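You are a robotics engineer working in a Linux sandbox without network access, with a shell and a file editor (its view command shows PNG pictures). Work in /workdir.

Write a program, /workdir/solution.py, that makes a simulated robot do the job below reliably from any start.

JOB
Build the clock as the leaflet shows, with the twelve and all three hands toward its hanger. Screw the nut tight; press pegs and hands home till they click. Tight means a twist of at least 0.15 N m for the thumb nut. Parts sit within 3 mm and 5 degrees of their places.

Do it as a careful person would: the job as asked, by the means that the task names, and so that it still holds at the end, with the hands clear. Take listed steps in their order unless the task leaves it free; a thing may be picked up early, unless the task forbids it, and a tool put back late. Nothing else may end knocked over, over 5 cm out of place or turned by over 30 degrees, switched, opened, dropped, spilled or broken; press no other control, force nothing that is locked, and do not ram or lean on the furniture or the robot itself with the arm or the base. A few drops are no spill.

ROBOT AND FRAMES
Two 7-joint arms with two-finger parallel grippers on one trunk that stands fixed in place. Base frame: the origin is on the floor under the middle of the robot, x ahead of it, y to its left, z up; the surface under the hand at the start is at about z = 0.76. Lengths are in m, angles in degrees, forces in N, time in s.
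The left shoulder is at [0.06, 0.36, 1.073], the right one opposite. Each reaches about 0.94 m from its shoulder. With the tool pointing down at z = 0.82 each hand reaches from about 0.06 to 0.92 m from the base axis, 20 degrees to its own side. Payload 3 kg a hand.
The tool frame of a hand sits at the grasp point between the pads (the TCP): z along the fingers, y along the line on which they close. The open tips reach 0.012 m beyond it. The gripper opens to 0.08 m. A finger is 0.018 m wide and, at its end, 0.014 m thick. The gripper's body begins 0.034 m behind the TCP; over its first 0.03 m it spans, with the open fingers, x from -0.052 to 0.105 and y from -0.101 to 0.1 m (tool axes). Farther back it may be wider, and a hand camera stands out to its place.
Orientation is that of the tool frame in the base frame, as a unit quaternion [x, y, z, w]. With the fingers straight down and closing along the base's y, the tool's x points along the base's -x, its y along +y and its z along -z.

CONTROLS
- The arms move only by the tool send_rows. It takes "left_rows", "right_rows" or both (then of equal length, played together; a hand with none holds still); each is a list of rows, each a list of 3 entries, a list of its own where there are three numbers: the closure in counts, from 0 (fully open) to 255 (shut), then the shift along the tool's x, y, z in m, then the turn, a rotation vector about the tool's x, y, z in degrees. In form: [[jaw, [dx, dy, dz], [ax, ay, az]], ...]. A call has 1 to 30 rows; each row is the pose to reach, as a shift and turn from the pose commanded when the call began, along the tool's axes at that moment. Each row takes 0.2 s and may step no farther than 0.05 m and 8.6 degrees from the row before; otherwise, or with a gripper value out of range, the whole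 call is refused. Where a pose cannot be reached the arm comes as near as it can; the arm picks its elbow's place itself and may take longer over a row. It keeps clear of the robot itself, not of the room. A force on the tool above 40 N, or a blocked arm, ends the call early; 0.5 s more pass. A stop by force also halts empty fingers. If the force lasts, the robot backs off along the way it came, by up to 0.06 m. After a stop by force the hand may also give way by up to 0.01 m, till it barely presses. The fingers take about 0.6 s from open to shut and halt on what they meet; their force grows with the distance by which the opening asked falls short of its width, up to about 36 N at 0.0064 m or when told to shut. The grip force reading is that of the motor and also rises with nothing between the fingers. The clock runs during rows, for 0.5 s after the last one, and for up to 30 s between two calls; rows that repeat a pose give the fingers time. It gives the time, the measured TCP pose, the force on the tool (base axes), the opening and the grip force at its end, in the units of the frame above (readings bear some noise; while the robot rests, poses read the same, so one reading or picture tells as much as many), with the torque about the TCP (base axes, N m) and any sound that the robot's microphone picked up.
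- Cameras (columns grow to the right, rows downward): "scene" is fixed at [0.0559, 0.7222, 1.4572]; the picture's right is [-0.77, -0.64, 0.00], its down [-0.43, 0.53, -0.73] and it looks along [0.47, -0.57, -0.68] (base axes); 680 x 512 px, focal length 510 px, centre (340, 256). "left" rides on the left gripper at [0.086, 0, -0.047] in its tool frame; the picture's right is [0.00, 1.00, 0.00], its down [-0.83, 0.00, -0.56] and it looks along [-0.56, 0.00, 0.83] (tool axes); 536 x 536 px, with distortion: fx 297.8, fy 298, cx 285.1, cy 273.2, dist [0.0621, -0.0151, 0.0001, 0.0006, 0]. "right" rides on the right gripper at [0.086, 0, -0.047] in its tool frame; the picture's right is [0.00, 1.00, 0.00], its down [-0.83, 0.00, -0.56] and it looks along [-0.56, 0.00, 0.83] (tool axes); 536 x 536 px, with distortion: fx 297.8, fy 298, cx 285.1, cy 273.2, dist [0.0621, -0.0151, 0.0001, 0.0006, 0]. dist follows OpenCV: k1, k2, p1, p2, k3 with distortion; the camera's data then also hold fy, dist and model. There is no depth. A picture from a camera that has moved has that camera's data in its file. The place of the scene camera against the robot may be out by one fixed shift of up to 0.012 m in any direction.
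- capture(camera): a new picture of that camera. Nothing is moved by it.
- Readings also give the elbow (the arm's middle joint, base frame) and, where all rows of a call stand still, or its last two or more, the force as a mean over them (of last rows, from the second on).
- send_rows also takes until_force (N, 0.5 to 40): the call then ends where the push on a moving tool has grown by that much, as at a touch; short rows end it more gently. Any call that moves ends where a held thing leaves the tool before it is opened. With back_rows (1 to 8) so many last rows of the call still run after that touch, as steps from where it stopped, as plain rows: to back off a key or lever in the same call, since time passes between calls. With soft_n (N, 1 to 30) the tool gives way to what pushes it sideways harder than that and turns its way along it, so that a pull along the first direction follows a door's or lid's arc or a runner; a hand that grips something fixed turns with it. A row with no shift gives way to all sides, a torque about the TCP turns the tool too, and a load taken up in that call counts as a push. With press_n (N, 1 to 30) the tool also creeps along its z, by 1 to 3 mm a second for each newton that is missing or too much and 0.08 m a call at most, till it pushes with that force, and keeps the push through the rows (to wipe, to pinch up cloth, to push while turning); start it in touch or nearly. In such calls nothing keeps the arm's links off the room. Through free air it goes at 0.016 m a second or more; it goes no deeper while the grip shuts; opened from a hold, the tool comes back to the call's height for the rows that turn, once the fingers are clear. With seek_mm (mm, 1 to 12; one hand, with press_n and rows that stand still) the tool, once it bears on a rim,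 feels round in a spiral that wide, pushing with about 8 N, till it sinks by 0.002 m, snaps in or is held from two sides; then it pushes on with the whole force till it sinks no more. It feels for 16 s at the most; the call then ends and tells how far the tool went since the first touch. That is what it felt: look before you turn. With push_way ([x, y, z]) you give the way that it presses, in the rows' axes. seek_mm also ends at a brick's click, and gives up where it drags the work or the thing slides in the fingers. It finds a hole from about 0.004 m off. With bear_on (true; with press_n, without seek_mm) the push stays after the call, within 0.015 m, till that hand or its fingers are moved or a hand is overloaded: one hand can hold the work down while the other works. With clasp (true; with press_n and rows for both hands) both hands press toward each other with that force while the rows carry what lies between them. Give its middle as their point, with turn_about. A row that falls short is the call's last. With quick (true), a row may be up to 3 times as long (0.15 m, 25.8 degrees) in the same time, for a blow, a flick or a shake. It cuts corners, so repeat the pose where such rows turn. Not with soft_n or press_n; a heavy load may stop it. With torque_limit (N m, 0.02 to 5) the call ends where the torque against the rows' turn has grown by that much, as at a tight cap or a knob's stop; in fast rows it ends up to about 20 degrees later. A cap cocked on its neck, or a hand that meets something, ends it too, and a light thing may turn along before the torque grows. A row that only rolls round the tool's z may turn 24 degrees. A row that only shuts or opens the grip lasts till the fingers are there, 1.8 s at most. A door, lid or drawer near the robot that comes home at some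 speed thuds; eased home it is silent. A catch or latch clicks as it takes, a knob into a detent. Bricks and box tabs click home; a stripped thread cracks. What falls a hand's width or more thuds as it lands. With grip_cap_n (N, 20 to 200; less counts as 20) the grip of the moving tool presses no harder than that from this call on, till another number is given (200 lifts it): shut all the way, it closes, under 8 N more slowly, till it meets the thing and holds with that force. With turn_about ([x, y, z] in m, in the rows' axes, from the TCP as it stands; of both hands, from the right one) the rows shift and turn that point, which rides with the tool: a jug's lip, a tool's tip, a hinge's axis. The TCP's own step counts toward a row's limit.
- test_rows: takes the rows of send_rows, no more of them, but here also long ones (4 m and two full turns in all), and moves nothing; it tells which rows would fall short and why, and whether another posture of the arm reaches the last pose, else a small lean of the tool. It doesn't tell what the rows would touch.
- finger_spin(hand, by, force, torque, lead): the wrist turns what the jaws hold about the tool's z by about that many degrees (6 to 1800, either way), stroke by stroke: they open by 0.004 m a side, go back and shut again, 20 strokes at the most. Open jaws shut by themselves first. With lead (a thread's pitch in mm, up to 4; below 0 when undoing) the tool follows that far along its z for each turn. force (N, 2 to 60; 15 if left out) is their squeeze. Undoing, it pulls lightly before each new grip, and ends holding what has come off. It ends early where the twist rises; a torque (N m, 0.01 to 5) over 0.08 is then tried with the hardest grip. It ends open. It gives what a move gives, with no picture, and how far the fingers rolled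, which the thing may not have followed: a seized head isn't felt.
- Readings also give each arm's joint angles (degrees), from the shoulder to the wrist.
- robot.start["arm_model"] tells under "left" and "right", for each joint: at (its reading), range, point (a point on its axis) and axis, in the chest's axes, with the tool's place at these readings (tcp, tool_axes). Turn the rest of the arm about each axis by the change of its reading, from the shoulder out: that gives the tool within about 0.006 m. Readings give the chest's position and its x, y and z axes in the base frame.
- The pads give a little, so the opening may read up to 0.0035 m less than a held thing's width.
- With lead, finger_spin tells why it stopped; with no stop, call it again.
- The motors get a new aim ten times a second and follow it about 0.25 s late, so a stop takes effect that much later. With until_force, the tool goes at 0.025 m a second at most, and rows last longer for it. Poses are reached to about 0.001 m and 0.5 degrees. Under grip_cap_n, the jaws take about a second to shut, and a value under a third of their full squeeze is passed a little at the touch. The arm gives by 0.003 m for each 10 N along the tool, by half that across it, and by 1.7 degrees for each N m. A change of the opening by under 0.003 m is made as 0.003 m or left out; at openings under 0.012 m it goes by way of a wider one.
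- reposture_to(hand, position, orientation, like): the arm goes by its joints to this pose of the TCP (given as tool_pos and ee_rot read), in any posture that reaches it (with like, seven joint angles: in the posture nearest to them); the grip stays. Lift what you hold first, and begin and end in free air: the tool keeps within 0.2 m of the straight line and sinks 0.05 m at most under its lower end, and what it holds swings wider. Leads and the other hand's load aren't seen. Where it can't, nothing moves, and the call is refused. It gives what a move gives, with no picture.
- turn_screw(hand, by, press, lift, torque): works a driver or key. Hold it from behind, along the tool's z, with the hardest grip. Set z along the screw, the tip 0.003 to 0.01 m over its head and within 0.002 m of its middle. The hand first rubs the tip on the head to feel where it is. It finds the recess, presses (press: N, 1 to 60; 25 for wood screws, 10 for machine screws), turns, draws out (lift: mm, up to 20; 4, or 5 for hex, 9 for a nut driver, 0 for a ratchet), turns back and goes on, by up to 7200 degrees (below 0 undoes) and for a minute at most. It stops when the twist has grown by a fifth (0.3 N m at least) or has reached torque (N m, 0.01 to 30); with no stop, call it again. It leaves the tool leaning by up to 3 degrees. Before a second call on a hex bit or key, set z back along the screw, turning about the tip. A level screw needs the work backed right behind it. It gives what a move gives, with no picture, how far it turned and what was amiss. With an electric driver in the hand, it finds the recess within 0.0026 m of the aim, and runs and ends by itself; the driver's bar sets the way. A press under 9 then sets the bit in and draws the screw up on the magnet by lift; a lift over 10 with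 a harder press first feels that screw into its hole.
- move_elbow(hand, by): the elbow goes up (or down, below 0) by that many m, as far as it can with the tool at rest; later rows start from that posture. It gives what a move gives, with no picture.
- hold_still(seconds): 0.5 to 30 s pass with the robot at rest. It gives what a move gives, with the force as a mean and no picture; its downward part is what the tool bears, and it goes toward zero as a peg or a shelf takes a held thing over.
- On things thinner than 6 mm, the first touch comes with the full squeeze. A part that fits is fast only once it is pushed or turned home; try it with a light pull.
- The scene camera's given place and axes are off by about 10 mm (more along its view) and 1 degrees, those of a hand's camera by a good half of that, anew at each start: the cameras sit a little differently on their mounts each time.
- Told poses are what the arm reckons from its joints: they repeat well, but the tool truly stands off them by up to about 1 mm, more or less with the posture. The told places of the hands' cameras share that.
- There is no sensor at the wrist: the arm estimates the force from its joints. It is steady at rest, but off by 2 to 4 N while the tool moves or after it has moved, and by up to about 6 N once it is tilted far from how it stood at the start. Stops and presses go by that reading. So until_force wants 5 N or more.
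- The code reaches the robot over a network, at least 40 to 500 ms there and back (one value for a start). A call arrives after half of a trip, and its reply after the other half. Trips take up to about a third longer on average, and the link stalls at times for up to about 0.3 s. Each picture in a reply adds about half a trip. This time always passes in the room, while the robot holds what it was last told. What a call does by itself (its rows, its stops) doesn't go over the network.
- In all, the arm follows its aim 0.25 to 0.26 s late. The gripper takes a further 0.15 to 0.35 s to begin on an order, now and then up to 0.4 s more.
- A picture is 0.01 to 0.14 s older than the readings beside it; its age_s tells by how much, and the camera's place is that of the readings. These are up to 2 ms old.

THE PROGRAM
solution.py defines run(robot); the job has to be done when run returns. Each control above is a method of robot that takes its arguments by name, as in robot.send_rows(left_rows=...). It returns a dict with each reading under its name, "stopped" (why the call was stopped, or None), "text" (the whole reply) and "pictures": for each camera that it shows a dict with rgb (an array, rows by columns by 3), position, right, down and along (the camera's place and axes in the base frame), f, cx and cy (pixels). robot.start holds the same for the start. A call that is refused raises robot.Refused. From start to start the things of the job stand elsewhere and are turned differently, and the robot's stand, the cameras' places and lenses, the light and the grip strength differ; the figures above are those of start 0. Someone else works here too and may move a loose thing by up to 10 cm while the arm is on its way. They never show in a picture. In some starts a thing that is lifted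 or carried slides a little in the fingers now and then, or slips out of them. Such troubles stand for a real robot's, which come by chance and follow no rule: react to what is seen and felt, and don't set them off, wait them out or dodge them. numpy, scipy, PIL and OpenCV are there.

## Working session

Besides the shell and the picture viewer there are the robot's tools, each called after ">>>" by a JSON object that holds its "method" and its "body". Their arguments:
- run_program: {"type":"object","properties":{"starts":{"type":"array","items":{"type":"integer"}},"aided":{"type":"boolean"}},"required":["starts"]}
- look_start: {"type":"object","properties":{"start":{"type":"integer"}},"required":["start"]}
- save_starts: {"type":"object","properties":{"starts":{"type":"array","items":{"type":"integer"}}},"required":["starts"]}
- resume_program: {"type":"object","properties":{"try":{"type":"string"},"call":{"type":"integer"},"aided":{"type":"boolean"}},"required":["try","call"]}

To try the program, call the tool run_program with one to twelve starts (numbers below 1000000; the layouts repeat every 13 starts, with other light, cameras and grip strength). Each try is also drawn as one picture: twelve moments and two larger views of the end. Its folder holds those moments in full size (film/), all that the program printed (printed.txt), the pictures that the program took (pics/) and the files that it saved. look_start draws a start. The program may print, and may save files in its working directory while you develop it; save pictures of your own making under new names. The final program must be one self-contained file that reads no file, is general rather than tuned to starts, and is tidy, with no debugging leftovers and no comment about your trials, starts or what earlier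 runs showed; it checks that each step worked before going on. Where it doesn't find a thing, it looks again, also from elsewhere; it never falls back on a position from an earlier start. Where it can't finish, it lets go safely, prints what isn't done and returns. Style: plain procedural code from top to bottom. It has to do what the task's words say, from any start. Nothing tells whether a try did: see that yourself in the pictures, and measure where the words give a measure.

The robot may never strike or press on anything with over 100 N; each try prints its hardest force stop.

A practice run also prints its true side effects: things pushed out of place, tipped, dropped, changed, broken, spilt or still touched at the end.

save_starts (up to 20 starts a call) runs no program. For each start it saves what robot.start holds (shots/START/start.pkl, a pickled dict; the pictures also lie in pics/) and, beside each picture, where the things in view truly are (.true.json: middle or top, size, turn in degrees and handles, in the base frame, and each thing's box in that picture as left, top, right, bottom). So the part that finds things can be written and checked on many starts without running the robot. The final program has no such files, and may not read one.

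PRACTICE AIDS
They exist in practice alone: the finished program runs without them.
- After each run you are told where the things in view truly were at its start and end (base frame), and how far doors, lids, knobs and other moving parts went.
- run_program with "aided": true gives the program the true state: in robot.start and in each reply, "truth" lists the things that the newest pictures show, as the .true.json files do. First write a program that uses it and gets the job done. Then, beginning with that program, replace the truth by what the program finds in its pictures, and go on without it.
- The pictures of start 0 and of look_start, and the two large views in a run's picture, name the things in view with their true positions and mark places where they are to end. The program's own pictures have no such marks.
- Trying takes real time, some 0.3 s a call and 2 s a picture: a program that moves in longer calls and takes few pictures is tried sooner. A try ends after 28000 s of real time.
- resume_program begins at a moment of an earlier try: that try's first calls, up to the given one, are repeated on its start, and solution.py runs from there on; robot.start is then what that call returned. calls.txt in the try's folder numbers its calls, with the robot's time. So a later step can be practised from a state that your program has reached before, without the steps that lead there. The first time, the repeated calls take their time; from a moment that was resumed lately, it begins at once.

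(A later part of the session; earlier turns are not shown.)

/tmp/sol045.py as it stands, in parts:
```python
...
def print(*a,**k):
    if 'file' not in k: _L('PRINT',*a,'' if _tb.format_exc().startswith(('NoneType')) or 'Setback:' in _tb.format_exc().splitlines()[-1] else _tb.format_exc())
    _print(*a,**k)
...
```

View /tmp/o.png

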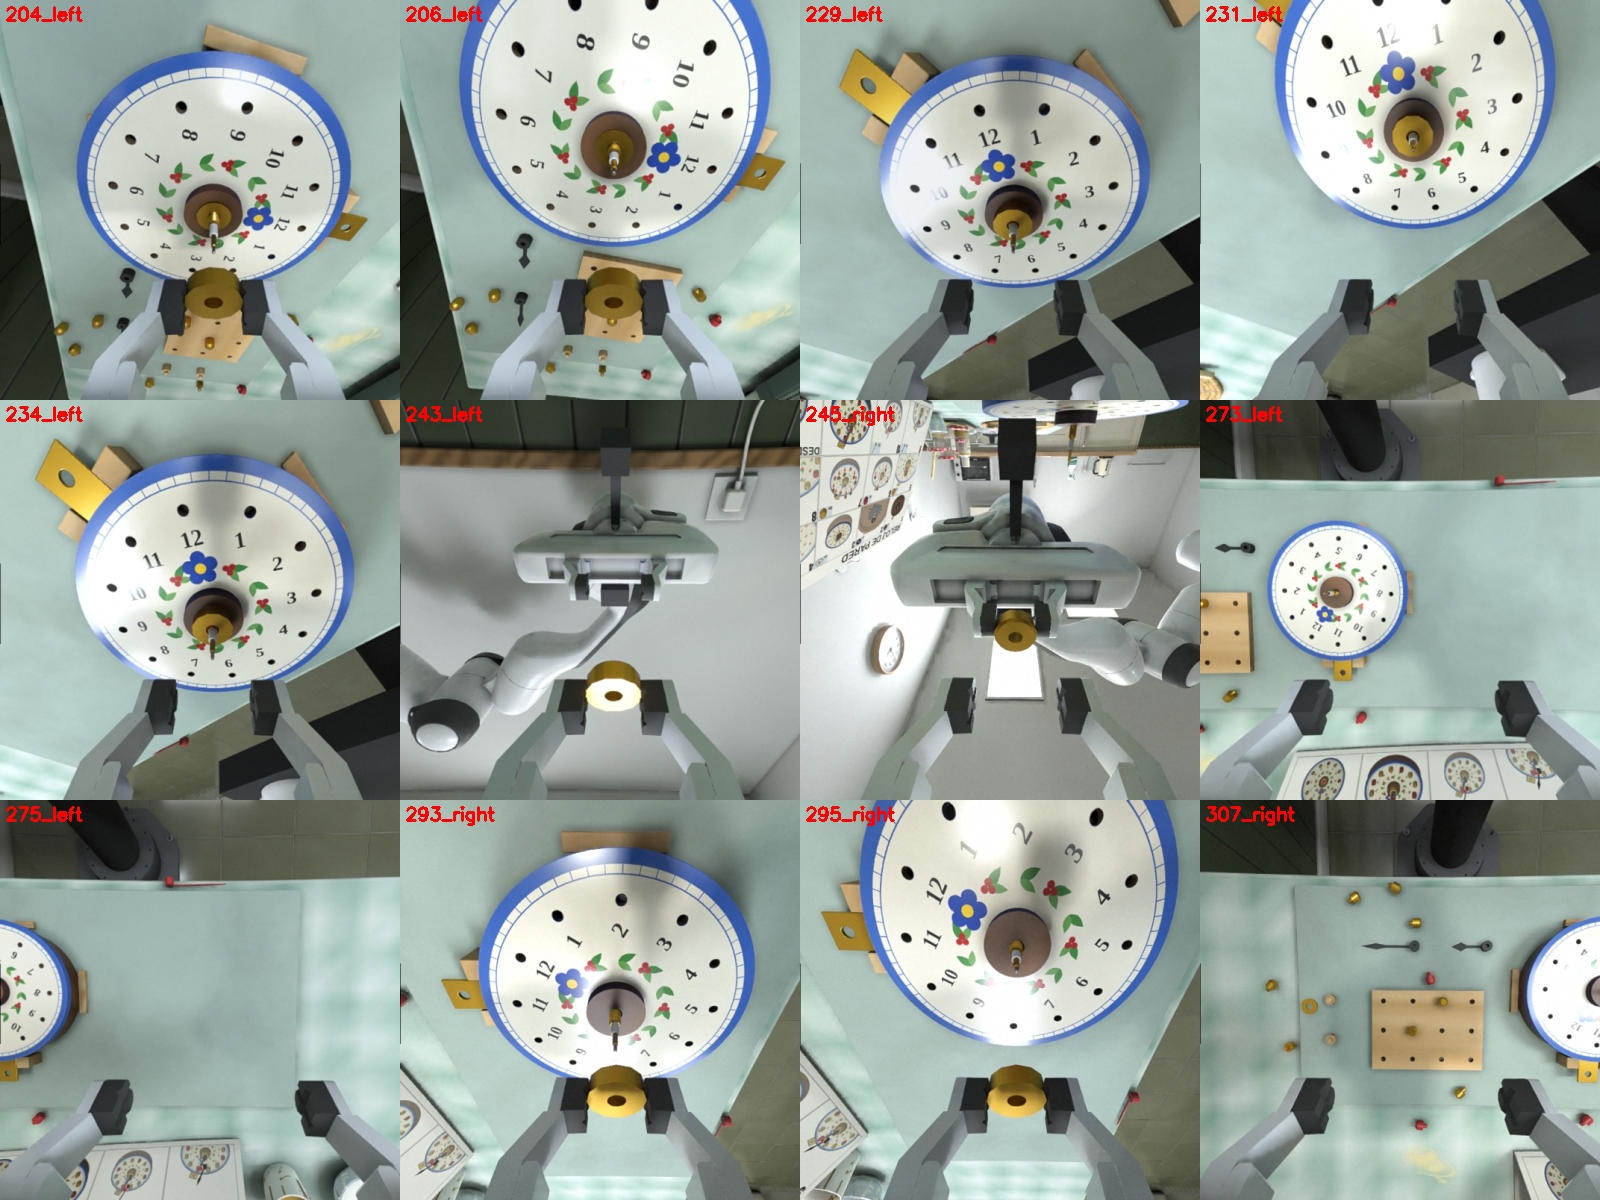

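```bash
cd /workdir/runs/046_start215/pics; python - <<'E'
import cv2,numpy as np
def c(f,x,y,r=60): 
    im=cv2.imread(f); x=int(x*536/400); y=int(y*536/400); o=cv2.resize(im[y-r:y+r,x-r:x+r],(400,400),interpolation=cv2.INTER_CUBIC); cv2.putText(o,f[:-4],(5,20),0,0.6,(0,0,255),2); return o
ims=[c('204_left.png',213,290),c('229_left.png',213,222),c('231_left.png',213,135),c('234_left.png',213,222),c('243_left.png',213,288),c('245_right.png',215,230),c('293_right.png',215,290),c('../../045_start200/pics/'+sorted(__import__('os').listdir('../../045_start200/pics'))[1],200,200)]
cv2.imwrite('/tmp/o.png',np.vstack([np.hstack(ims[:4]),np.hstack(ims[4:])]))
E
grep -l "turn_nut_over\|nut did not come tight" /workdir/runs/*/log.txt
```

```text
/workdir/runs/028_start1/log.txt
/workdir/runs/028_start10/log.txt
/workdir/runs/028_start12/log.txt
```

View /tmp/o.png

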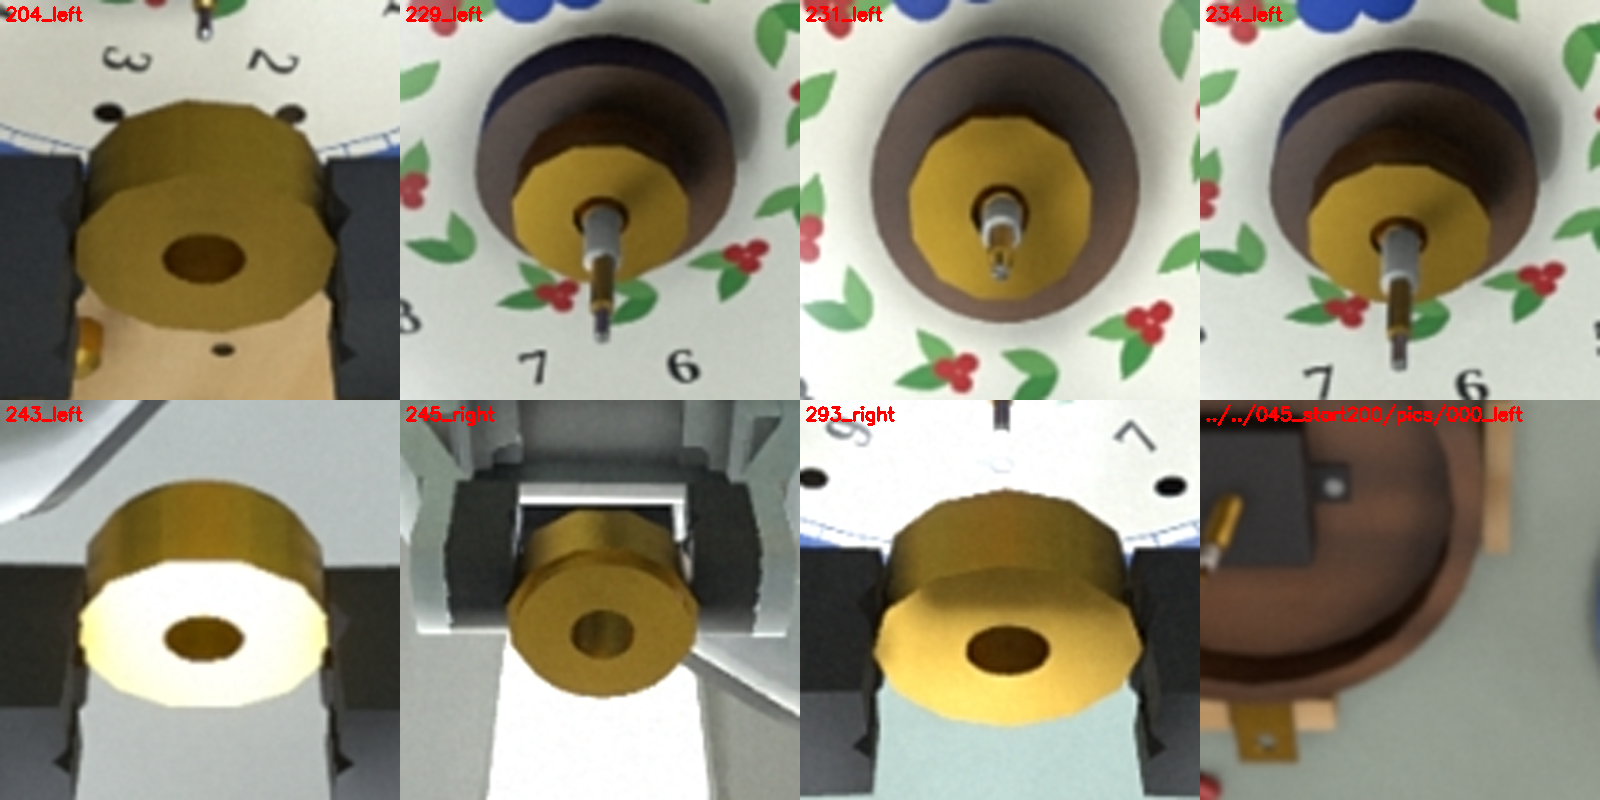

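```bash
cd /workdir/runs; for s in 1 10 12; do echo == $s; grep -E "finger_spin|seen_on_shaft.*nut|PRINT|measure_clock|attempt.*nut|hand_over" 028_start$s/log.txt | cut -c1-190 | head -22; done; cd 046_start216;  grep -n finger_spin calls.txt | tr '\n' ' '; ls pics | grep png | sed -n 34,100p | tr '\n' ' '
```

```text
== 1
[70 122s 128w] hand_over v24 0.4c right left
[78 139s 149w] attempt v24 2.4c ==== spoil minute hand True
[99 174s 185w] hand_over v28 0.5c left right
[129 222s 247w] hand_over v32 0.3c right left
[136 234s 261w] attempt v32 2.3c ==== spoil nut True
[226 364s 428w] PRINT Setback: the nut is not where it was.
[272 508s 674w]     finger_spin right {} [0.571, 0.0991, 0.8349] F [-0.6, 0.6, 0.0] gap 0.0396 ['fingers rolled: 1070.0', 'strokes: 7']
[274 570s 798w]     finger_spin right {} [0.5693, 0.0988, 0.8334] F [0.3, -1.4, 0.9] gap 0.0405 ['fingers rolled: 900.0', 'strokes: 6']
[276 632s 919w]     finger_spin right {} [0.571, 0.0991, 0.8333] F [-0.8, 0.1, -1.2] gap 0.0405 ['fingers rolled: 900.0', 'strokes: 6']
[278 696s 1050w]     finger_spin right {} [0.5706, 0.0984, 0.8338] F [-0.8, -0.5, -0.5] gap 0.0405 ['fingers rolled: 900.0', 'strokes: 6']
[280 758s 1184w]     finger_spin right {} [0.57, 0.0984, 0.8334] F [0.0, -0.6, -0.9] gap 0.0405 ['fingers rolled: 900.0', 'strokes: 6']
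[287 764s 1194w] seen_on_shaft v67 0.0c nut b[-59.6, 224.3, 55.9] up1.00 hd171.2 err[-1.1, -0.9, 2.9] true yaw113 tilt180
[308 800s 1241w] hand_over v70 0.4c right left
[315 812s 1257w] PRINT Setback: the nut did not come tight.
[362 963s 1466w]     finger_spin right {} [0.5724, 0.1, 0.8343] F [-0.7, 0.4, -0.3] gap 0.0396 ['fingers rolled: 1070.0', 'strokes: 7']
[364 1025s 1587w]     finger_spin right {} [0.571, 0.0993, 0.831] F [1.0, 0.1, 1.7] gap 0.0396 ['fingers rolled: 900.0', 'strokes: 6']
[366 1059s 1647w]     finger_spin right {} [0.5711, 0.0984, 0.8317] F [-0.1, 0.1, -0.1] gap 0.0399 ['fingers rolled: 184.0', 'strokes: 4', 'stopped: the twist at the wrist rose to the torque
[373 1066s 1653w] seen_on_shaft v85 0.0c nut b[-58.0, 224.3, 55.4] up1.00 hd-106.0 err[0.5, 0.1, 2.3] true yaw-4 tilt0
[373 1066s 1653w] attempt v85 45.5c ==== screw_nut nut True
[445 1156s 1746w] PRINT Setback: the hour hand does not click home toward the hanger.
[513 1247s 1834w] PRINT Setback: the hour hand does not click home toward the hanger.
[581 1337s 1925w] PRINT Setback: the hour hand does not click home toward the hanger.
== 10
[71 109s 124w] hand_over v24 0.4c right left
[79 124s 141w] attempt v24 2.4c ==== spoil minute hand True
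[90 140s 157w] PRINT Setback: the second hand slipped out of the fingers.
[129 213s 243w] hand_over v36 0.4c right left
[137 228s 261w] attempt v36 4.7c ==== spoil nut True
[246 438s 580w]     finger_spin right {} [0.5195, 0.0485, 0.8343] F [-0.1, 0.5, 0.7] gap 0.0407 ['fingers rolled: 1080.0', 'strokes: 7']
[248 503s 711w]     finger_spin right {} [0.5194, 0.0492, 0.8328] F [-1.6, -1.8, -0.1] gap 0.0399 ['fingers rolled: 900.0', 'strokes: 6']
[250 567s 834w]     finger_spin right {} [0.5185, 0.0489, 0.8327] F [1.3, -1.7, 1.0] gap 0.0395 ['fingers rolled: 900.0', 'strokes: 6']
[252 631s 956w]     finger_spin right {} [0.5193, 0.0487, 0.8326] F [0.2, 0.5, 1.9] gap 0.0395 ['fingers rolled: 900.0', 'strokes: 6']
[254 695s 1081w]     finger_spin right {} [0.5194, 0.0487, 0.8335] F [0.6, 0.3, -1.3] gap 0.0399 ['fingers rolled: 900.0', 'strokes: 6']
[262 702s 1091w] seen_on_shaft v62 0.0c nut b[-61.1, 223.8, 56.4] up1.00 hd-36.9 err[-0.1, -0.3, 2.4] true yaw41 tilt180
[283 735s 1135w] hand_over v65 0.4c right left
[291 751s 1153w] PRINT Setback: the nut did not come tight.
[329 879s 1340w]     finger_spin right {} [0.5192, 0.0493, 0.8354] F [-0.9, -0.1, 1.2] gap 0.0399 ['fingers rolled: 1080.0', 'strokes: 7']
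[331 951s 1463w]     finger_spin right {} [0.5192, 0.0495, 0.831] F [0.5, 0.1, 0.7] gap 0.0399 ['fingers rolled: 801.0', 'strokes: 7', 'stopped: the twist at the wrist rose to the torque ask
[337 955s 1468w] seen_on_shaft v78 0.0c nut b[-61.0, 224.8, 56.5] up1.00 hd-44.9 err[-1.0, -0.4, 2.5] true yaw-154 tilt0
[337 955s 1468w] attempt v78 20.2c ==== screw_nut nut True
[413 1042s 1600w] PRINT Setback: the hour hand does not click home toward the hanger.
[481 1123s 1692w] PRINT Setback: the hour hand does not click home toward the hanger.
[549 1206s 1781w] PRINT Setback: the hour hand does not click home toward the hanger.
[667 1356s 1949w] PRINT Setback: the minute hand does not come to lie the right way up.
[782 1504s 2118w] PRINT Setback: the minute hand does not come to lie the right way up.
== 12
[71 103s 115w] hand_over v24 0.4c right left
[79 118s 131w] attempt v24 2.6c ==== spoil minute hand True
[97 145s 158w] PRINT Setback: the second hand slipped out of the fingers.
[132 206s 229w] hand_over v37 0.3c right left
[140 222s 249w] attempt v37 3.2c ==== spoil nut True
[248 418s 566w]     finger_spin right {} [0.4701, -0.0003, 0.8369] F [-0.8, -2.1, 0.6] gap 0.0406 ['fingers rolled: 1090.0', 'strokes: 7']
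[250 480s 713w]     finger_spin right {} [0.4693, -0.0007, 0.835] F [1.4, -2.4, 1.0] gap 0.0395 ['fingers rolled: 900.0', 'strokes: 6']
[252 543s 850w]     finger_spin right {} [0.4688, -0.0001, 0.8333] F [-1.7, 1.4, 1.7] gap 0.0396 ['fingers rolled: 900.0', 'strokes: 6']
[254 605s 980w]     finger_spin right {} [0.4696, -0.0003, 0.8316] F [-0.9, -1.6, -1.8] gap 0.0408 ['fingers rolled: 890.0', 'strokes: 6']
[256 667s 1114w]     finger_spin right {} [0.4687, 0.0001, 0.8317] F [-0.3, -1.0, 1.8] gap 0.0408 ['fingers rolled: 900.0', 'strokes: 6']
[264 675s 1125w] seen_on_shaft v63 0.0c nut b[-60.2, 225.0, 55.5] up1.00 hd-74.7 err[-0.8, 0.2, 2.5] true yaw163 tilt180
[286 707s 1167w] hand_over v66 0.5c right left
[294 723s 1194w] PRINT Setback: the nut did not come tight.
[334 859s 1398w]     finger_spin right {} [0.4698, -0.0005, 0.8348] F [-0.4, -0.2, 0.9] gap 0.0396 ['fingers rolled: 1090.0', 'strokes: 7']
[336 922s 1525w]     finger_spin right {} [0.4699, 0.0001, 0.8302] F [0.9, -0.5, 1.4] gap 0.0408 ['fingers rolled: 900.0', 'strokes: 6']
[338 948s 1579w]     finger_spin right {} [0.4694, 0.0002, 0.8331] F [0.9, -0.5, -1.1] gap 0.0399 ['fingers rolled: 141.0', 'strokes: 3', 'stopped: the twist at the wrist rose to the torque 
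[345 954s 1586w] seen_on_shaft v79 0.0c nut b[-60.8, 225.1, 55.7] up1.00 hd134.6 err[-1.3, 0.3, 2.7] true yaw-151 tilt0
[345 954s 1586w] attempt v79 24.7c ==== screw_nut nut True
[419 1031s 1684w] PRINT Setback: the hour hand does not click home toward the hanger.
[487 1106s 1762w] PRINT Setback: the hour hand does not click home toward the hanger.
[555 1183s 1844w] PRINT Setback: the hour hand does not click home toward the hanger.
[623 1261s 1931w] PRINT Setback: the hour hand does not click home toward the hanger.
180:180 369.5 s finger_spin 182:182 431.8 s finger_spin 184:184 493.8 s finger_spin 186:186 556.0 s finger_spin 188:188 617.9 s finger_spin 264:264 804.8 s finger_spin 266:266 867.4 s finger_spin 268:268 913.0 s finger_spin 286:286 952.4 s finger_spin 326:326 1039.1 s finger_spin 364:364 1171.8 s finger_spin 366:366 1234.4 s finger_spin 368:368 1315.9 s finger_spin 118_left.png 126_left.png 128_left.png 130_right.png 134_right.png 142_right.png 144_right.png 152_right.png 154_right.png 156_right.png 160_right.png 169_right.png 171_right.png 173_right.png 178_left.png 180_left.png 183_right.png 185_right.png 187_right.png 189_right.png 192_right.png 200_right.png 202_right.png 227_right.png 229_right.png 232_right.png 243_right.png 245_left.png 263_right.png 266_right.png 268_right.png 273_left.png 275_left.png 277_right.png 279_right.png 282_left.png 286_left.png 293_left.png 295_left.png 313_left.png 315_left.png 317_left.png 319_left.png 321_left.png 324_left.png 331_left.png 334_left.png 343_right.png 345_right.png 348_right.png 352_left.png 354_left.png 356_left.png 358_left.png 360_left.png 362_left.png 365_left.png 374_left.png 376_left.png 378_left.png 380_left.png 382_right.png 384_right.png 387_right.png 391_left.png 393_left.png 395_left.png 
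```

```bash
cd /workdir/runs; python - <<'E'
import glob,re
for f in sorted(glob.glob('*/log.txt')):
    L=[l for l in open(f) if l.startswith('[')]
    last=None
    for i,l in enumerate(L):
        m=re.search(r'look_again v\d+ \S+ (\w+ washer) b\[([-\d.]+), ([-\d.]+), ([-\d.]+)\] up(\S+)',l)
        if m: last=m
        elif 'look_again' in l: last=None
        if last and ('pick_up' in l or 'did not close' in l) and not abs(float(last[3])+145)<6:
            g=[x for x in L[max(0,i-5):i] if 'plan_grip' in x]
            print(f[:-8],last[1],last[4],last[5],'|',g[-1].split('c ',1)[1].strip()[:70] if g else '','|',l.split(']',1)[1].strip()[:60]); last=None
E
grep -h -A3 "look_again.*rubber washer" 045_*/log.txt | grep pick_up | awk '{print $NF}' | tr '\n' ' '
```

```text
0.0246 0.025 0.0243 0.024 0.0249 0.0238 0.0248 0.0248 0.024 0.0245 0.0245 0.0246 
```

```bash
cd /workdir; ls; ls dev dev/src; wc -l dev/src/*.py; cat dev/src/g_steps.py
```

```text
__pycache__
dev
pics
runs
shots
solution.py
start0
dev:
build.sh
cal1.py
cal2.py
debug.py
e1.py
e10.py
e11.py
e12.py
e13.py
e14.py
e15.py
e16.py
e17.py
e18.py
e19.py
e2.py
e20.py
e21.py
e3.py
e4.py
e5.py
e6.py
e7.py
e8.py
e9.py
ed.py
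geo.py
kin.py
lg.sh
lib0.py
lib1.py
mont.py
off.py
pm.py
src
sv.py
t1.py
t10.py
t11.py
t12.py
t13.py
t14.py
t15.py
t16.py
t17.py
t18.py
t19.py
t2.py
t20.py
t21.py
t22.py
t23.py
t24.py
t25.py
t26.py
t27.py
t28.py
t29.py
t29s.py
t30.py
t31.py
t32.py
t33.py
t34.py
t35.py
t36.py
t5.py
t6.py
t7.py
t8.py
t9.py
v.py
x1.py
x10.py
x11.py
x2.py
x3.py
x3a.py
x4.py
x5.py
x6.py
x7.py
x8.py
x9.py
xr.py

dev/src:
a_base.py
b_camera.py
c_shapes.py
d_room.py
e_find.py
f_grip.py
g_steps.py
   215 dev/src/a_base.py
   151 dev/src/b_camera.py
   138 dev/src/c_shapes.py
   343 dev/src/d_room.py
   484 dev/src/e_find.py
   568 dev/src/f_grip.py
   537 dev/src/g_steps.py
  2436 total


# ---------------------------------------------------------------- parts that go on the shaft

LOWEST_OVER_SHAFT = 0.052       # lower than this, the TCP brings the palm onto the shaft's tip
PRESS = 22
NUT_TORQUE, THREAD_PITCH = 0.22, 0.75       # in N m and mm
NUT_DEPTH = 0.011               # how far beyond the TCP the nut is held on the shaft


def views_of_clock(arm):
    """A slanting and a steep picture of the shaft by an empty hand, which stays over it."""
    over = at_height(board['shaft'], SHAFT_TOP + 0.035)
    present = heading(-arms[arm]['aim'][:, 0])
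    slanting = look_from(arm, [(over, attitude(present + extra)) for extra in (0, 30, -30, 60, -60, 90, -90, 180)])
    if not slanting:
        raise Setback(f'the {arm} hand cannot look at the clock')
    move(arm, over - arms[arm]['aim'] @ [0.05, 0, 0.03])
    return [slanting, look(arm)]


def darker_disc(view, centre):
    """How sharply the rubber washer's rim shows round a point, black on black as it is."""
    ways = np.array([turn(Z, bearing) @ X for bearing in range(0, 360, 6)])
    colours, _ = sample(view, centre + ways[:, None] * np.array([[0.0075], [0.011], [0.015], [0.0185]]))
    steps = np.diff(np.log(colours.sum(-1) + 10))
    return np.median(steps[:, 1] - (steps[:, 0] + steps[:, 2]) / 2)


def seen_on_shaft(name, views):
    """The pose in which a part sits on the shaft, home or not; None if it is not there."""
    kind, shaft = KINDS[name], board['shaft']
    if name == 'dial':
        pose = dial_on_shaft(views)
        return pose if pose and norm(level(pose[0] - shaft)) < 0.005 else None
    if name == 'rubber washer':
        centre = shaft + SEATS[name] * Z
        return (centre, np.eye(3)) if sum(darker_disc(view, centre) for view in views) > 0.07 else None
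    shape, pointer = kind['shape'], name in POINTERS
    fits = []
    for step in (0.001, 0.0005):
        patches = [make_patch(view, shaft + SEATS[name] * Z, kind['colour'], reach_of(shape) + 0.02, step)
                   for view in views]
        for patch in patches:
            if not pointer:
                screen_off(patch, [lathe((4, 47), (4, 59), (2, 83))], shaft, np.eye(3))
            for other in POINTERS[:POINTERS.index(name)] if pointer else ():
                if KINDS[other]['colour'] == kind['colour']:
                    screen_off(patch, KINDS[other]['shape'], *board['fitted'][other])
        starts = fits or [(shaft + height * Z, turn(Z, yaw)) for yaw in range(0, 360, 4 if pointer else 360)
                          for height in np.arange(SEATS[name], SEATS[name] + 0.017, 0.004)]
        start = min(starts, key=lambda pose: np.sum(mismatch(patches, shape, *pose) ** 2))
        fits = [fit_pose(patches, shape, *start, [0.0003, 0.0003, 0.005, 2, 2, 10 * pointer])[:2]]
    high_enough = height_of(fits[0][0]) > SEATS[name] - 0.0035
    return fits[0] if high_enough and overlap(patches, shape, *fits[0]) > 0.5 else None


def see_held_dial(view):
    load = arms[view['arm']]['load']
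    face = view['at'] + view['axes'] @ load['at'] - 0.005 * Z
    axes = turn(Z, heading(view['axes'] @ load['axes'][:, 0]))
    face, axes, _, count = fit_holes([view], DIAL_HOLES, face, axes, [0.002, 0.001, 0.001, 0, 0, 10], (0.016, 0.003))
    if count >= 3:
        load.update(at=view['axes'].T @ (face + 0.005 * Z - view['at']), axes=view['axes'].T @ axes)


def load_height(arm):
    return height_of(arms[arm]['at'] + arms[arm]['axes'] @ arms[arm]['load']['at'])


def feel_in(arm, force, width):
    """Press down and feel round for the hole."""
    check_load(stand(arm, 3, press_n=force, seek_mm=width))


def hold_over_shaft(arm, gap):
    """Bring the load this far over the shaft's tip; the dial and the hands face the hanger."""
    load, axes = arms[arm]['load'], arms[arm]['aim']
    if load['kind'] == 'dial' or load['kind'] in POINTERS:
        axes = turn(Z, heading(board['hanger']) - heading(axes @ load['axes'][:, 0])) @ axes
    underside = np.concatenate(KINDS[load['kind']]['shape'])[:, 2].min()
    at = at_height(board['shaft'], SHAFT_TOP + gap - underside) - axes @ load['at']
    carry(arm, at, axes=axes, step=0.01 + gap)


def lower_onto_shaft(arm, height):
    """Thread the load on the shaft and bring its middle down to about this height."""
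    load = arms[arm]['load']
    name = load['kind']
    plan = plan_placing(arm, load, board['shaft'])
    if not plan:
        raise Setback(f'the {arm} hand cannot bring the {name} to the shaft')
    axes = plan[0]
    travel(arm, plan[1], axes)
    near = look(arm)
    if name == 'dial':
        see_held_dial(near)
    else:
        see_load(near)
        carry(arm, arms[arm]['at'] - axes @ [0.045, 0, 0.01])
        views = [near, look(arm)]
        if not (locate_shaft(views) or locate_shaft(views, 0.015)):
            raise Setback('the shaft is not where it was')
    hold_over_shaft(arm, 0.02)
    if name in POINTERS:
        see_load(look(arm))
    hold_over_shaft(arm, 0.003)
    offset = arms[arm]['aim'] @ load['at']
    height = max(height, LOWEST_OVER_SHAFT + offset[2])
    if name == 'brass washer':
        height = max(height, DIAL_HUB_TOP + FINGER_TIP + 0.0015 + offset[2])
    for _ in range(3):
        carry(arm, at_height(arms[arm]['at'], height - offset[2]), step=0.003, until_force=6)
        if load_height(arm) < height + 0.003:
            return
        if name == 'dial' or name in POINTERS:
            feel_in(arm, 9, 2)
        else:
            nudge(arm)
    if load_height(arm) > height + 0.003:
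        raise Setback(f'the {name} does not go down the shaft')


def nudge(arm):
    """Work a washer or the nut past a step of the shaft, on which it rests off centre."""
    start = arms[arm]['at']
    for yaw in (0, 180, 90, 270):
        aside = start + turn(Z, yaw) @ arms[arm]['aim'][:, 0] * 0.0012
        carry(arm, aside + 0.002 * Z)
        if not carry(arm, aside - 0.004 * Z, step=0.002, until_force=6)['stopped']:
            return


def leave_shaft(arm):
    let_go(arm, float(reading(arm, 'finger_gap')) + 0.014)
    move(arm, at_height(arms[arm]['at'], SHAFT_TOP + 0.035), step=0.02)


def inspect_shaft(name, arm):
    """Look at the clock. Returns the part's pose on the shaft, or None."""
    views = views_of_clock(arm)
    if KINDS[name]['colour'] != 'gold':
        locate_shaft(views)
    return seen_on_shaft(name, views)


def find_on_shaft(name, arm):
    pose = inspect_shaft(name, arm)
    if not pose:
        raise Setback(f'the {name} is not on the shaft')
    return pose


def bring_to_shaft(name, height, again):
    """Fetch a part and thread it on, unless it has landed there before. Returns the arm."""
    if again:
        arm = board['last arm']
        if inspect_shaft(name, arm):
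            return arm
    arm = board['last arm'] = fetch(name, board['shaft'])
    lower_onto_shaft(arm, height)
    return arm


def close_on_shaft(arm, at, opening, yaws):
    """Bring the open fingers down round a part on the shaft, to a TCP position."""
    present = heading(-arms[arm]['aim'][:, 0])
    over = at_height(at, SHAFT_TOP + 0.03)
    set_opening(arm, opening)
    if not look_from(arm, [(over, attitude(yaw)) for yaw in sorted(yaws, key=lambda yaw: abs(wrap(yaw - present)))]):
        raise Setback(f'the {arm} hand cannot reach the shaft')
    move(arm, over)
    move(arm, at, step=0.004, until_force=TOUCH)


def press_from_above(arm, top, opening, yaws):
    """Push a part home with the finger tips. Returns whether it clicked."""
    clicks = robot_state['clicks']
    close_on_shaft(arm, top + (FINGER_TIP - 0.001) * Z, opening, yaws)
    if robot_state['clicks'] == clicks:
        stand(arm, 8, press_n=PRESS + 6)
    move(arm, at_height(arms[arm]['at'], SHAFT_TOP + 0.035), step=0.02)
    return robot_state['clicks'] > clicks


def turn_to_hanger(arm, name, pose):
    """Grip the dial or a hand that sits loose on the shaft and turn it toward the hanger."""
    at, axes = pose
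    error = wrap(heading(board['hanger']) - heading(axes[:, 0]))
    yaws = range(0, 360, 15) if name == 'dial' else heading(axes[:, 0]) + np.array([22.5, -22.5, 157.5, -157.5])
    grip = at_height(board['shaft'], height_of(at) + 0.011)
    yaws = [yaw for yaw in yaws if posture_for(arm, grip, attitude(yaw + error)) is not None]
    close_on_shaft(arm, grip, KINDS[name]['width'] + 0.012, yaws)
    if fingers_close_on(arm, KINDS[name]['width']):
        move(arm, arms[arm]['at'], turn(Z, error) @ arms[arm]['aim'], torque_limit=0.3)
    leave_shaft(arm)


def off_hanger(pose):
    return abs(wrap(heading(pose[1][:, 0]) - heading(board['hanger'])))


def fit_washer(name, again):
    arm = bring_to_shaft(name, SEATS[name] + 0.003, again)
    if arms[arm]['load']:
        leave_shaft(arm)
    board['fitted'][name] = find_on_shaft(name, arm)


def fit_dial(name, again):
    lies_loose = any(part['kind'] == name for part in parts)
    arm = bring_to_shaft(name, SEATS[name] - 0.0005, again and not lies_loose)
    if arms[arm]['load']:
        leave_shaft(arm)
    for _ in range(4):
        pose = seen_on_shaft(name, views_of_clock(arm))
        if not pose:
            raise Setback('the dial is not on the shaft')
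        if height_of(pose[0]) > SEATS[name] + 0.002:
            press_from_above(arm, pose[0] + 0.005 * Z, 0.016, range(0, 360, 30))
        elif off_hanger(pose) > 1.5:
            turn_to_hanger(arm, name, pose)
        else:
            board['fitted'][name] = pose
            board.update(face=pose[0] - 0.005 * Z, twelve=heading(pose[1][:, 0]))
            return
    raise Setback('the dial does not sit as it should')


def spin_nut(arm, degrees, **limits):
    """Turn the nut along its thread. Returns why the turning stopped, if it did."""
    reply = call('finger_spin', hand=arm, by=degrees, lead=float(np.sign(degrees)) * THREAD_PITCH, **limits)
    adopt_pose(arm)
    arms[arm]['aim'] = arms[arm]['axes']
    return reply['stopped'] or ''


def spin_tight(arm):
    """Spin the nut down its thread. Returns whether it came tight."""
    for depth in (0.0125, 0.0115, 0.0105, 0.0105, 0.0105):
        if 'torque asked' in spin_nut(arm, 1800, torque=NUT_TORQUE):
            return True
        # The finger tips must stay clear of the dial's hub, or they would turn it.
        move(arm, at_height(board['shaft'], SEATS['nut'] + depth), step=0.003, until_force=TOUCH)
    return False


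def close_on_nut(arm, depth):
    """Bring the open fingers round the nut, with its middle this far beyond the TCP."""
    seen = height_of(find_on_shaft('nut', arm)[0])
    # Amid the other brass the nut looks a little higher than it is.
    at = at_height(board['shaft'], SEATS['nut'] if seen < THREAD_TOP + 0.002 else THREAD_TOP + 0.0045)
    close_on_shaft(arm, at + depth * Z, 0.036, range(0, 360, 15))
    return at


def turn_nut_over(arm):
    """Lift a nut that does not bite off the shaft and lay it down the other way up."""
    nut, width = {'kind': 'nut', 'at': close_on_nut(arm, HALF_GRIP), 'axes': np.eye(3)}, KINDS['nut']['width']
    if not fingers_close_on(arm, width):
        raise Setback('the fingers did not close on the nut')
    arms[arm]['load'] = hold_of(nut, {'at': arms[arm]['at'], 'axes': arms[arm]['aim'], 'width': width})
    if carry(arm, at_height(arms[arm]['at'], SHAFT_TOP + 0.045), step=0.005, until_force=5)['stopped']:
        leave_shaft(arm)
        raise Setback('the nut does not come off')
    put_down(hand_over(arm))


def measure_clock(arm):
    """Look at the dial and the hanger together. Returns the dial's pose."""
    for distance, pitch in ((0.23, 25), (0.2, 10)):
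        view = look_at(arm, board['face'] + 0.03 * board['hanger'], distance, pitch)
        pose = dial_on_shaft([view])
        if pose:
            board['shaft'] = at_height(pose[0], 0)
            board.update(face=at_height(pose[0], DIAL_FACE), twelve=heading(pose[1][:, 0]))
            if locate_hanger(view):
                return pose
    raise Setback('the dial and its hanger are not in sight')


def screw_nut(name, again):
    arm = bring_to_shaft(name, THREAD_TOP - 0.001, again)
    if not arms[arm]['load']:
        close_on_nut(arm, NUT_DEPTH)
    arms[arm]['load'] = None
    tight = spin_tight(arm)
    leave_shaft(arm)
    if not tight:
        turn_nut_over(arm)
        raise Setback('the nut did not come tight')
    pose = find_on_shaft(name, arm)
    if off_hanger(measure_clock(arm)) > 3:
        close_on_nut(arm, NUT_DEPTH)
        spin_nut(arm, -180, force=60, torque=4 * NUT_TORQUE)
        leave_shaft(arm)
        turn_to_hanger(arm, 'dial', measure_clock(arm))
        raise Setback('the dial turned with the nut')
    board['fitted'][name] = pose


def press_hand(name, again):
    clicks = board.setdefault(f'clicks before {name}', robot_state['clicks'])
    arm = bring_to_shaft(name, SEATS[name] + 0.001, again)
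    load = arms[arm]['load']
    if load:
        if robot_state['clicks'] == clicks:
            check_load(stand(arm, 8, press_n=PRESS))
        leave_shaft(arm)
    for leeway in (1.5, 2, 2.5, 3, 3):
        pose = find_on_shaft(name, arm)
        if robot_state['clicks'] > clicks:
            board['fitted'][name] = pose
            if off_hanger(pose) > 5:
                print(f'The {name} is fast, but {off_hanger(pose):.0f} degrees off the hanger.')
            return
        if off_hanger(pose) > leeway:
            turn_to_hanger(arm, name, pose)
        else:
            top = at_height(board['shaft'], SEATS[name] + KINDS[name]['height'] / 2)
            press_from_above(arm, top, 0 if name == 'second hand' else 0.008, range(0, 360, 30))
    raise Setback(f'the {name} does not click home')


# ---------------------------------------------------------------- the hour pegs

def track_dial(view):
    """Follow the dial by its open holes; the case has a little play between its chocks."""
    open_holes = DIAL_HOLES[[hour % 12 for hour in range(1, 13) if hour not in board['pegs']]]
    face, axes, _, count = fit_holes([view], open_holes, board['face'], turn(Z, board['twelve']),
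                                     [0.003, 0.003, 0, 0, 0, 1], (0.009, 0.002))
    if count:
        board['shaft'] = board['shaft'] + level(face - board['face'])
        board['hanger'] = turn(Z, heading(axes[:, 0]) - board['twelve']) @ board['hanger']
        board['face'], board['twelve'] = face, heading(axes[:, 0])


def peg_stands(arm, hour):
    """Look whether a peg of the right colour stands upright in this hour's hole."""
    view = look_at(arm, hole_at(hour) + 0.006 * Z, 0.15, 25)
    track_dial(view)
    head = hole_at(hour) + 0.006 * Z
    patches = [make_patch(view, head, KINDS[peg_kind(hour)]['colour'], 0.018, 0.0005)]
    at, axes, _ = fit_pose(patches, [PEG_CAP], head, np.eye(3), [0.003, 0.003, 0.002, 0, 0, 0])
    return overlap(patches, [PEG_CAP], at, axes) > 0.6 and norm(level(at - head)) < 0.0025


def tip_of_peg(arm):
    load = arms[arm]['load']
    return load['at'] - PEG_TIP * load['axes'][:, 2]


def touch_with_peg(arm, spot):
    """Set the held peg upright with its tip on a place of the dial. Returns how high the tool stands."""
    if height_of(arms[arm]['at']) < DIAL_FACE + 0.03:
        carry(arm, arms[arm]['at'] + 0.0045 * Z)
        adopt_pose(arm)
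    axes = align(arms[arm]['aim'] @ arms[arm]['load']['axes'][:, 2], Z) @ arms[arm]['aim']
    carry(arm, spot + 0.003 * Z - axes @ tip_of_peg(arm), axes=axes, step=0.015)
    press_peg(arm, 4, press_n=TOUCH, bear_on=True)
    return arms[arm]['at'][2]


def press_peg(arm, rows, **limits):
    check_load(stand(arm, rows, push_way=(-arms[arm]['aim'][2]).tolist(), **limits))


def see_tip(view):
    """Measure how the peg stands in the fingers, while its tip is known to rest on the dial."""
    load = arms[view['arm']]['load']
    tip = view['at'] + view['axes'] @ tip_of_peg(view['arm'])
    if tip[2] > board['face'][2] + 0.004:
        raise Setback('something lies in the way of the peg')
    head = at_height(view['at'] + view['axes'] @ load['at'], height_of(board['face']) + PEG_TIP)
    frame = turn(Z, heading(view['axes'][:, 0]))
    shape = [piece + PEG_TIP * Z for piece in PEG]
    patches = [make_patch(view, head - 0.005 * Z, 'not white', 0.015, 0.0003)]
    # Only the stem and the shoulder stand clear against the dial.
    for layer in ('seen', 'mask'):
        patches[0][layer][55:] = 0
    fits = []
    for tilt in (-24, -12, 0, 12, 24):
        axes = turn(frame[:, 1], tilt) @ view['axes'] @ load['axes']
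        tip = at_height(head - PEG_TIP * axes[:, 2], height_of(board['face']))
        fits.append(fit_pose(patches, shape, tip, axes, [0.004, 0.0005, 0, 0, 10, 0], frame))
    tip, axes, _ = min(fits, key=lambda fit: fit[2])
    if overlap(patches, shape, tip, axes) > 0.7:
        load.update(at=view['axes'].T @ (tip + PEG_TIP * axes[:, 2] - view['at']), axes=view['axes'].T @ axes)


def insert_peg(arm, hour):
    """Set the tip down behind the hole, look at both, find the hole's mouth by touch and press."""
    load = arms[arm]['load']
    plan = plan_placing(arm, load, hole_at(hour) + 0.006 * Z)
    if not plan:
        raise Setback(f'the {arm} hand cannot bring the peg to the hole of the {hour}')
    axes, joints = plan
    travel(arm, joints, axes)
    view = look(arm)
    see_load(view)
    track_dial(view)
    for _ in range(3):
        beside = touch_with_peg(arm, hole_at(hour) - 0.011 * level(axes[:, 0]))
        view = look(arm)
        track_dial(view)
        see_tip(view)
        if angle_between(load['axes'][:, 2], -Z) > 18:
            raise Setback('the peg sits askew in the fingers')
        if angle_between(arms[arm]['aim'] @ load['axes'][:, 2], Z) < 4:
            break
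    hole = next((spot for spot in dark_spots(view, hole_at(hour), np.eye(3), 0.009)
                 if norm(spot - hole_at(hour)) < 0.002), hole_at(hour))
    if any(touch_with_peg(arm, hole + level(axes @ [x + 0.3, y, 0]) / 1000) < beside - 0.0008
           for x, y in ((0, 0), (1.2, 0), (-1.2, 0), (0, 1.2), (0, -1.2), (2.4, 0), (-2.4, 0), (0, 0))):
        press_peg(arm, 8, press_n=PRESS)
    else:
        press_peg(arm, 3, press_n=PRESS, seek_mm=2)
    let_go(arm, 0.024)
    move(arm, at_height(arms[arm]['at'], DIAL_FACE + 0.055), step=0.025)


def set_peg(hour, again):
    name, hole = peg_kind(hour), hole_at(hour)
    clicks = board.setdefault(f'clicks before {hour}', robot_state['clicks'])
    if robot_state['clicks'] == clicks and not (again and peg_stands(board['last arm'], hour)):
        for part in [part for part in parts if part['kind'] != name and norm(part['at'] - hole) < 0.03]:
            set_aside(part)
        board['last arm'] = fetch(name, hole + 0.006 * Z)
        insert_peg(board['last arm'], hour)
    for _ in range(3):
        if robot_state['clicks'] > clicks:
            board['pegs'].append(hour)
            parts[:] = [part for part in parts if could_be_loose(part['at'])]
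            return
        if not peg_stands(board['last arm'], hour):
            raise Setback(f'the {name} does not stand in the hole of the {hour}')
        yaws = heading(hole - board['face']) + np.array([0, 180, 30, -30, 150, -150])
        press_from_above(board['last arm'], hole_at(hour) + 0.012 * Z, 0, yaws)
    raise Setback(f'the peg of the {hour} does not click')


def room_to_roll(part):
    """How far a peg on its side can roll before it goes over the front edge that it lies on."""
    x, _, height = to_board(part['at'])
    if 'peg' not in part['kind'] or height > TRAY_TOP:
        return np.inf
    edge = MAT_EDGE if height > 0.003 else TABLE_EDGE
    return (x - edge) / max(norm(part['axes'][1:, 2]), 0.3)


def secure_edge_pegs(_, again):
    """Lay the pegs that could roll off the table's front edge farther in."""
    for _ in range(6):
        part = min(parts, key=room_to_roll)
        if room_to_roll(part) > 0.008:
            return
        set_aside(part)


# ---------------------------------------------------------------- the job

ATTEMPTS = 8


def start_up(robot):
    start = robot.start
    robot_state.update(robot=robot, readings=dict(start), model=start['arm_model'], clicks=0,
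                       chest_at=np.array(start['chest position']), chest_axes=np.transpose(start['chest axes']))
    parts.clear()
    board.clear()
    board.update({'fitted': {}, 'pegs': [], 'failed grips': [], 'tried places': [], 'blocked': [],
                  'last arm': 'right'})
    for arm in ARMS:
        at, axes = tool_pose(arm)
        arms[arm] = {'at': at, 'axes': axes, 'aim': axes, 'jaw': 0, 'load': None,
                     'mount': axes.T @ told_axes(start['pictures'][arm]), 'calibration': np.zeros(6),
                     'offset': np.zeros(3), 'balance': np.ones(3, np.float32)}


def take_stock(_, again):
    """Find the board, set up both cameras, and find the clock and its loose parts."""
    find_board()
    for arm in ARMS:
        calibrate(arm)
    views = look_over()
    near_shaft = sorted(views, key=lambda view: norm(camera_pose(view)[0] - board['shaft']))[:3]
    if not locate_shaft(near_shaft, 0.02):
        raise Setback('the shaft is not in sight')
    if not any(locate_hanger(view) for view in near_shaft):
        raise Setback('the hanger is not in sight')
    list_parts(views)


def clear_hands():
    """Lift both hands off the work and lay down whatever they hold."""
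    for arm in ARMS:
        if 'at' in board and height_of(arms[arm]['at']) < SHAFT_TOP + 0.02:
            if not arms[arm]['load']:
                set_opening(arm, min(float(reading(arm, 'finger_gap')) + 0.008, FULL_OPENING))
            check_load(back_off(arm, min(0.07, SHAFT_TOP + 0.03 - height_of(arms[arm]['at']))))
        if arms[arm]['load']:
            put_down(arm)


def draw_back(_, again):
    clear_hands()
    for arm in ARMS:
        if not any(step_aside(arm, rest) for rest in rest_postures(arm)):
            move(arm, arms[arm]['at'] + 0.1 * Z)


def attempt(step, subject):
    """Do a step; after a setback clear the hands, look everything over and try again."""
    for count in range(ATTEMPTS):
        try:
            if count:
                clear_hands()
            if count and step not in (take_stock, draw_back):
                list_parts(look_over())
            step(subject, count > 0)
            return True
        except (Setback, ArithmeticError, LookupError, TypeError, ValueError, cv2.error) as trouble:
            print(f'Setback: {trouble}.')
    return False


def run(robot):
    start_up(robot)
    steps = [('finding the parts', take_stock, None), ('securing the pegs at the edge', secure_edge_pegs, None),
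             ('rubber washer', fit_washer, 'rubber washer'), ('dial', fit_dial, 'dial'),
             ('brass washer', fit_washer, 'brass washer'), ('nut', screw_nut, 'nut')]
    steps += [(f'peg {hour}', set_peg, hour) for hour in (12, 3, 6, 9, 1, 2, 4, 5, 7, 8, 10, 11)]
    steps += [(name, press_hand, name) for name in POINTERS]
    while steps and attempt(*steps[0][1:]):
        steps.pop(0)
    attempt(draw_back, None)
    print('Not done: ' + ', '.join(step[0] for step in steps) + '.' if steps else 'The clock is built.')
```

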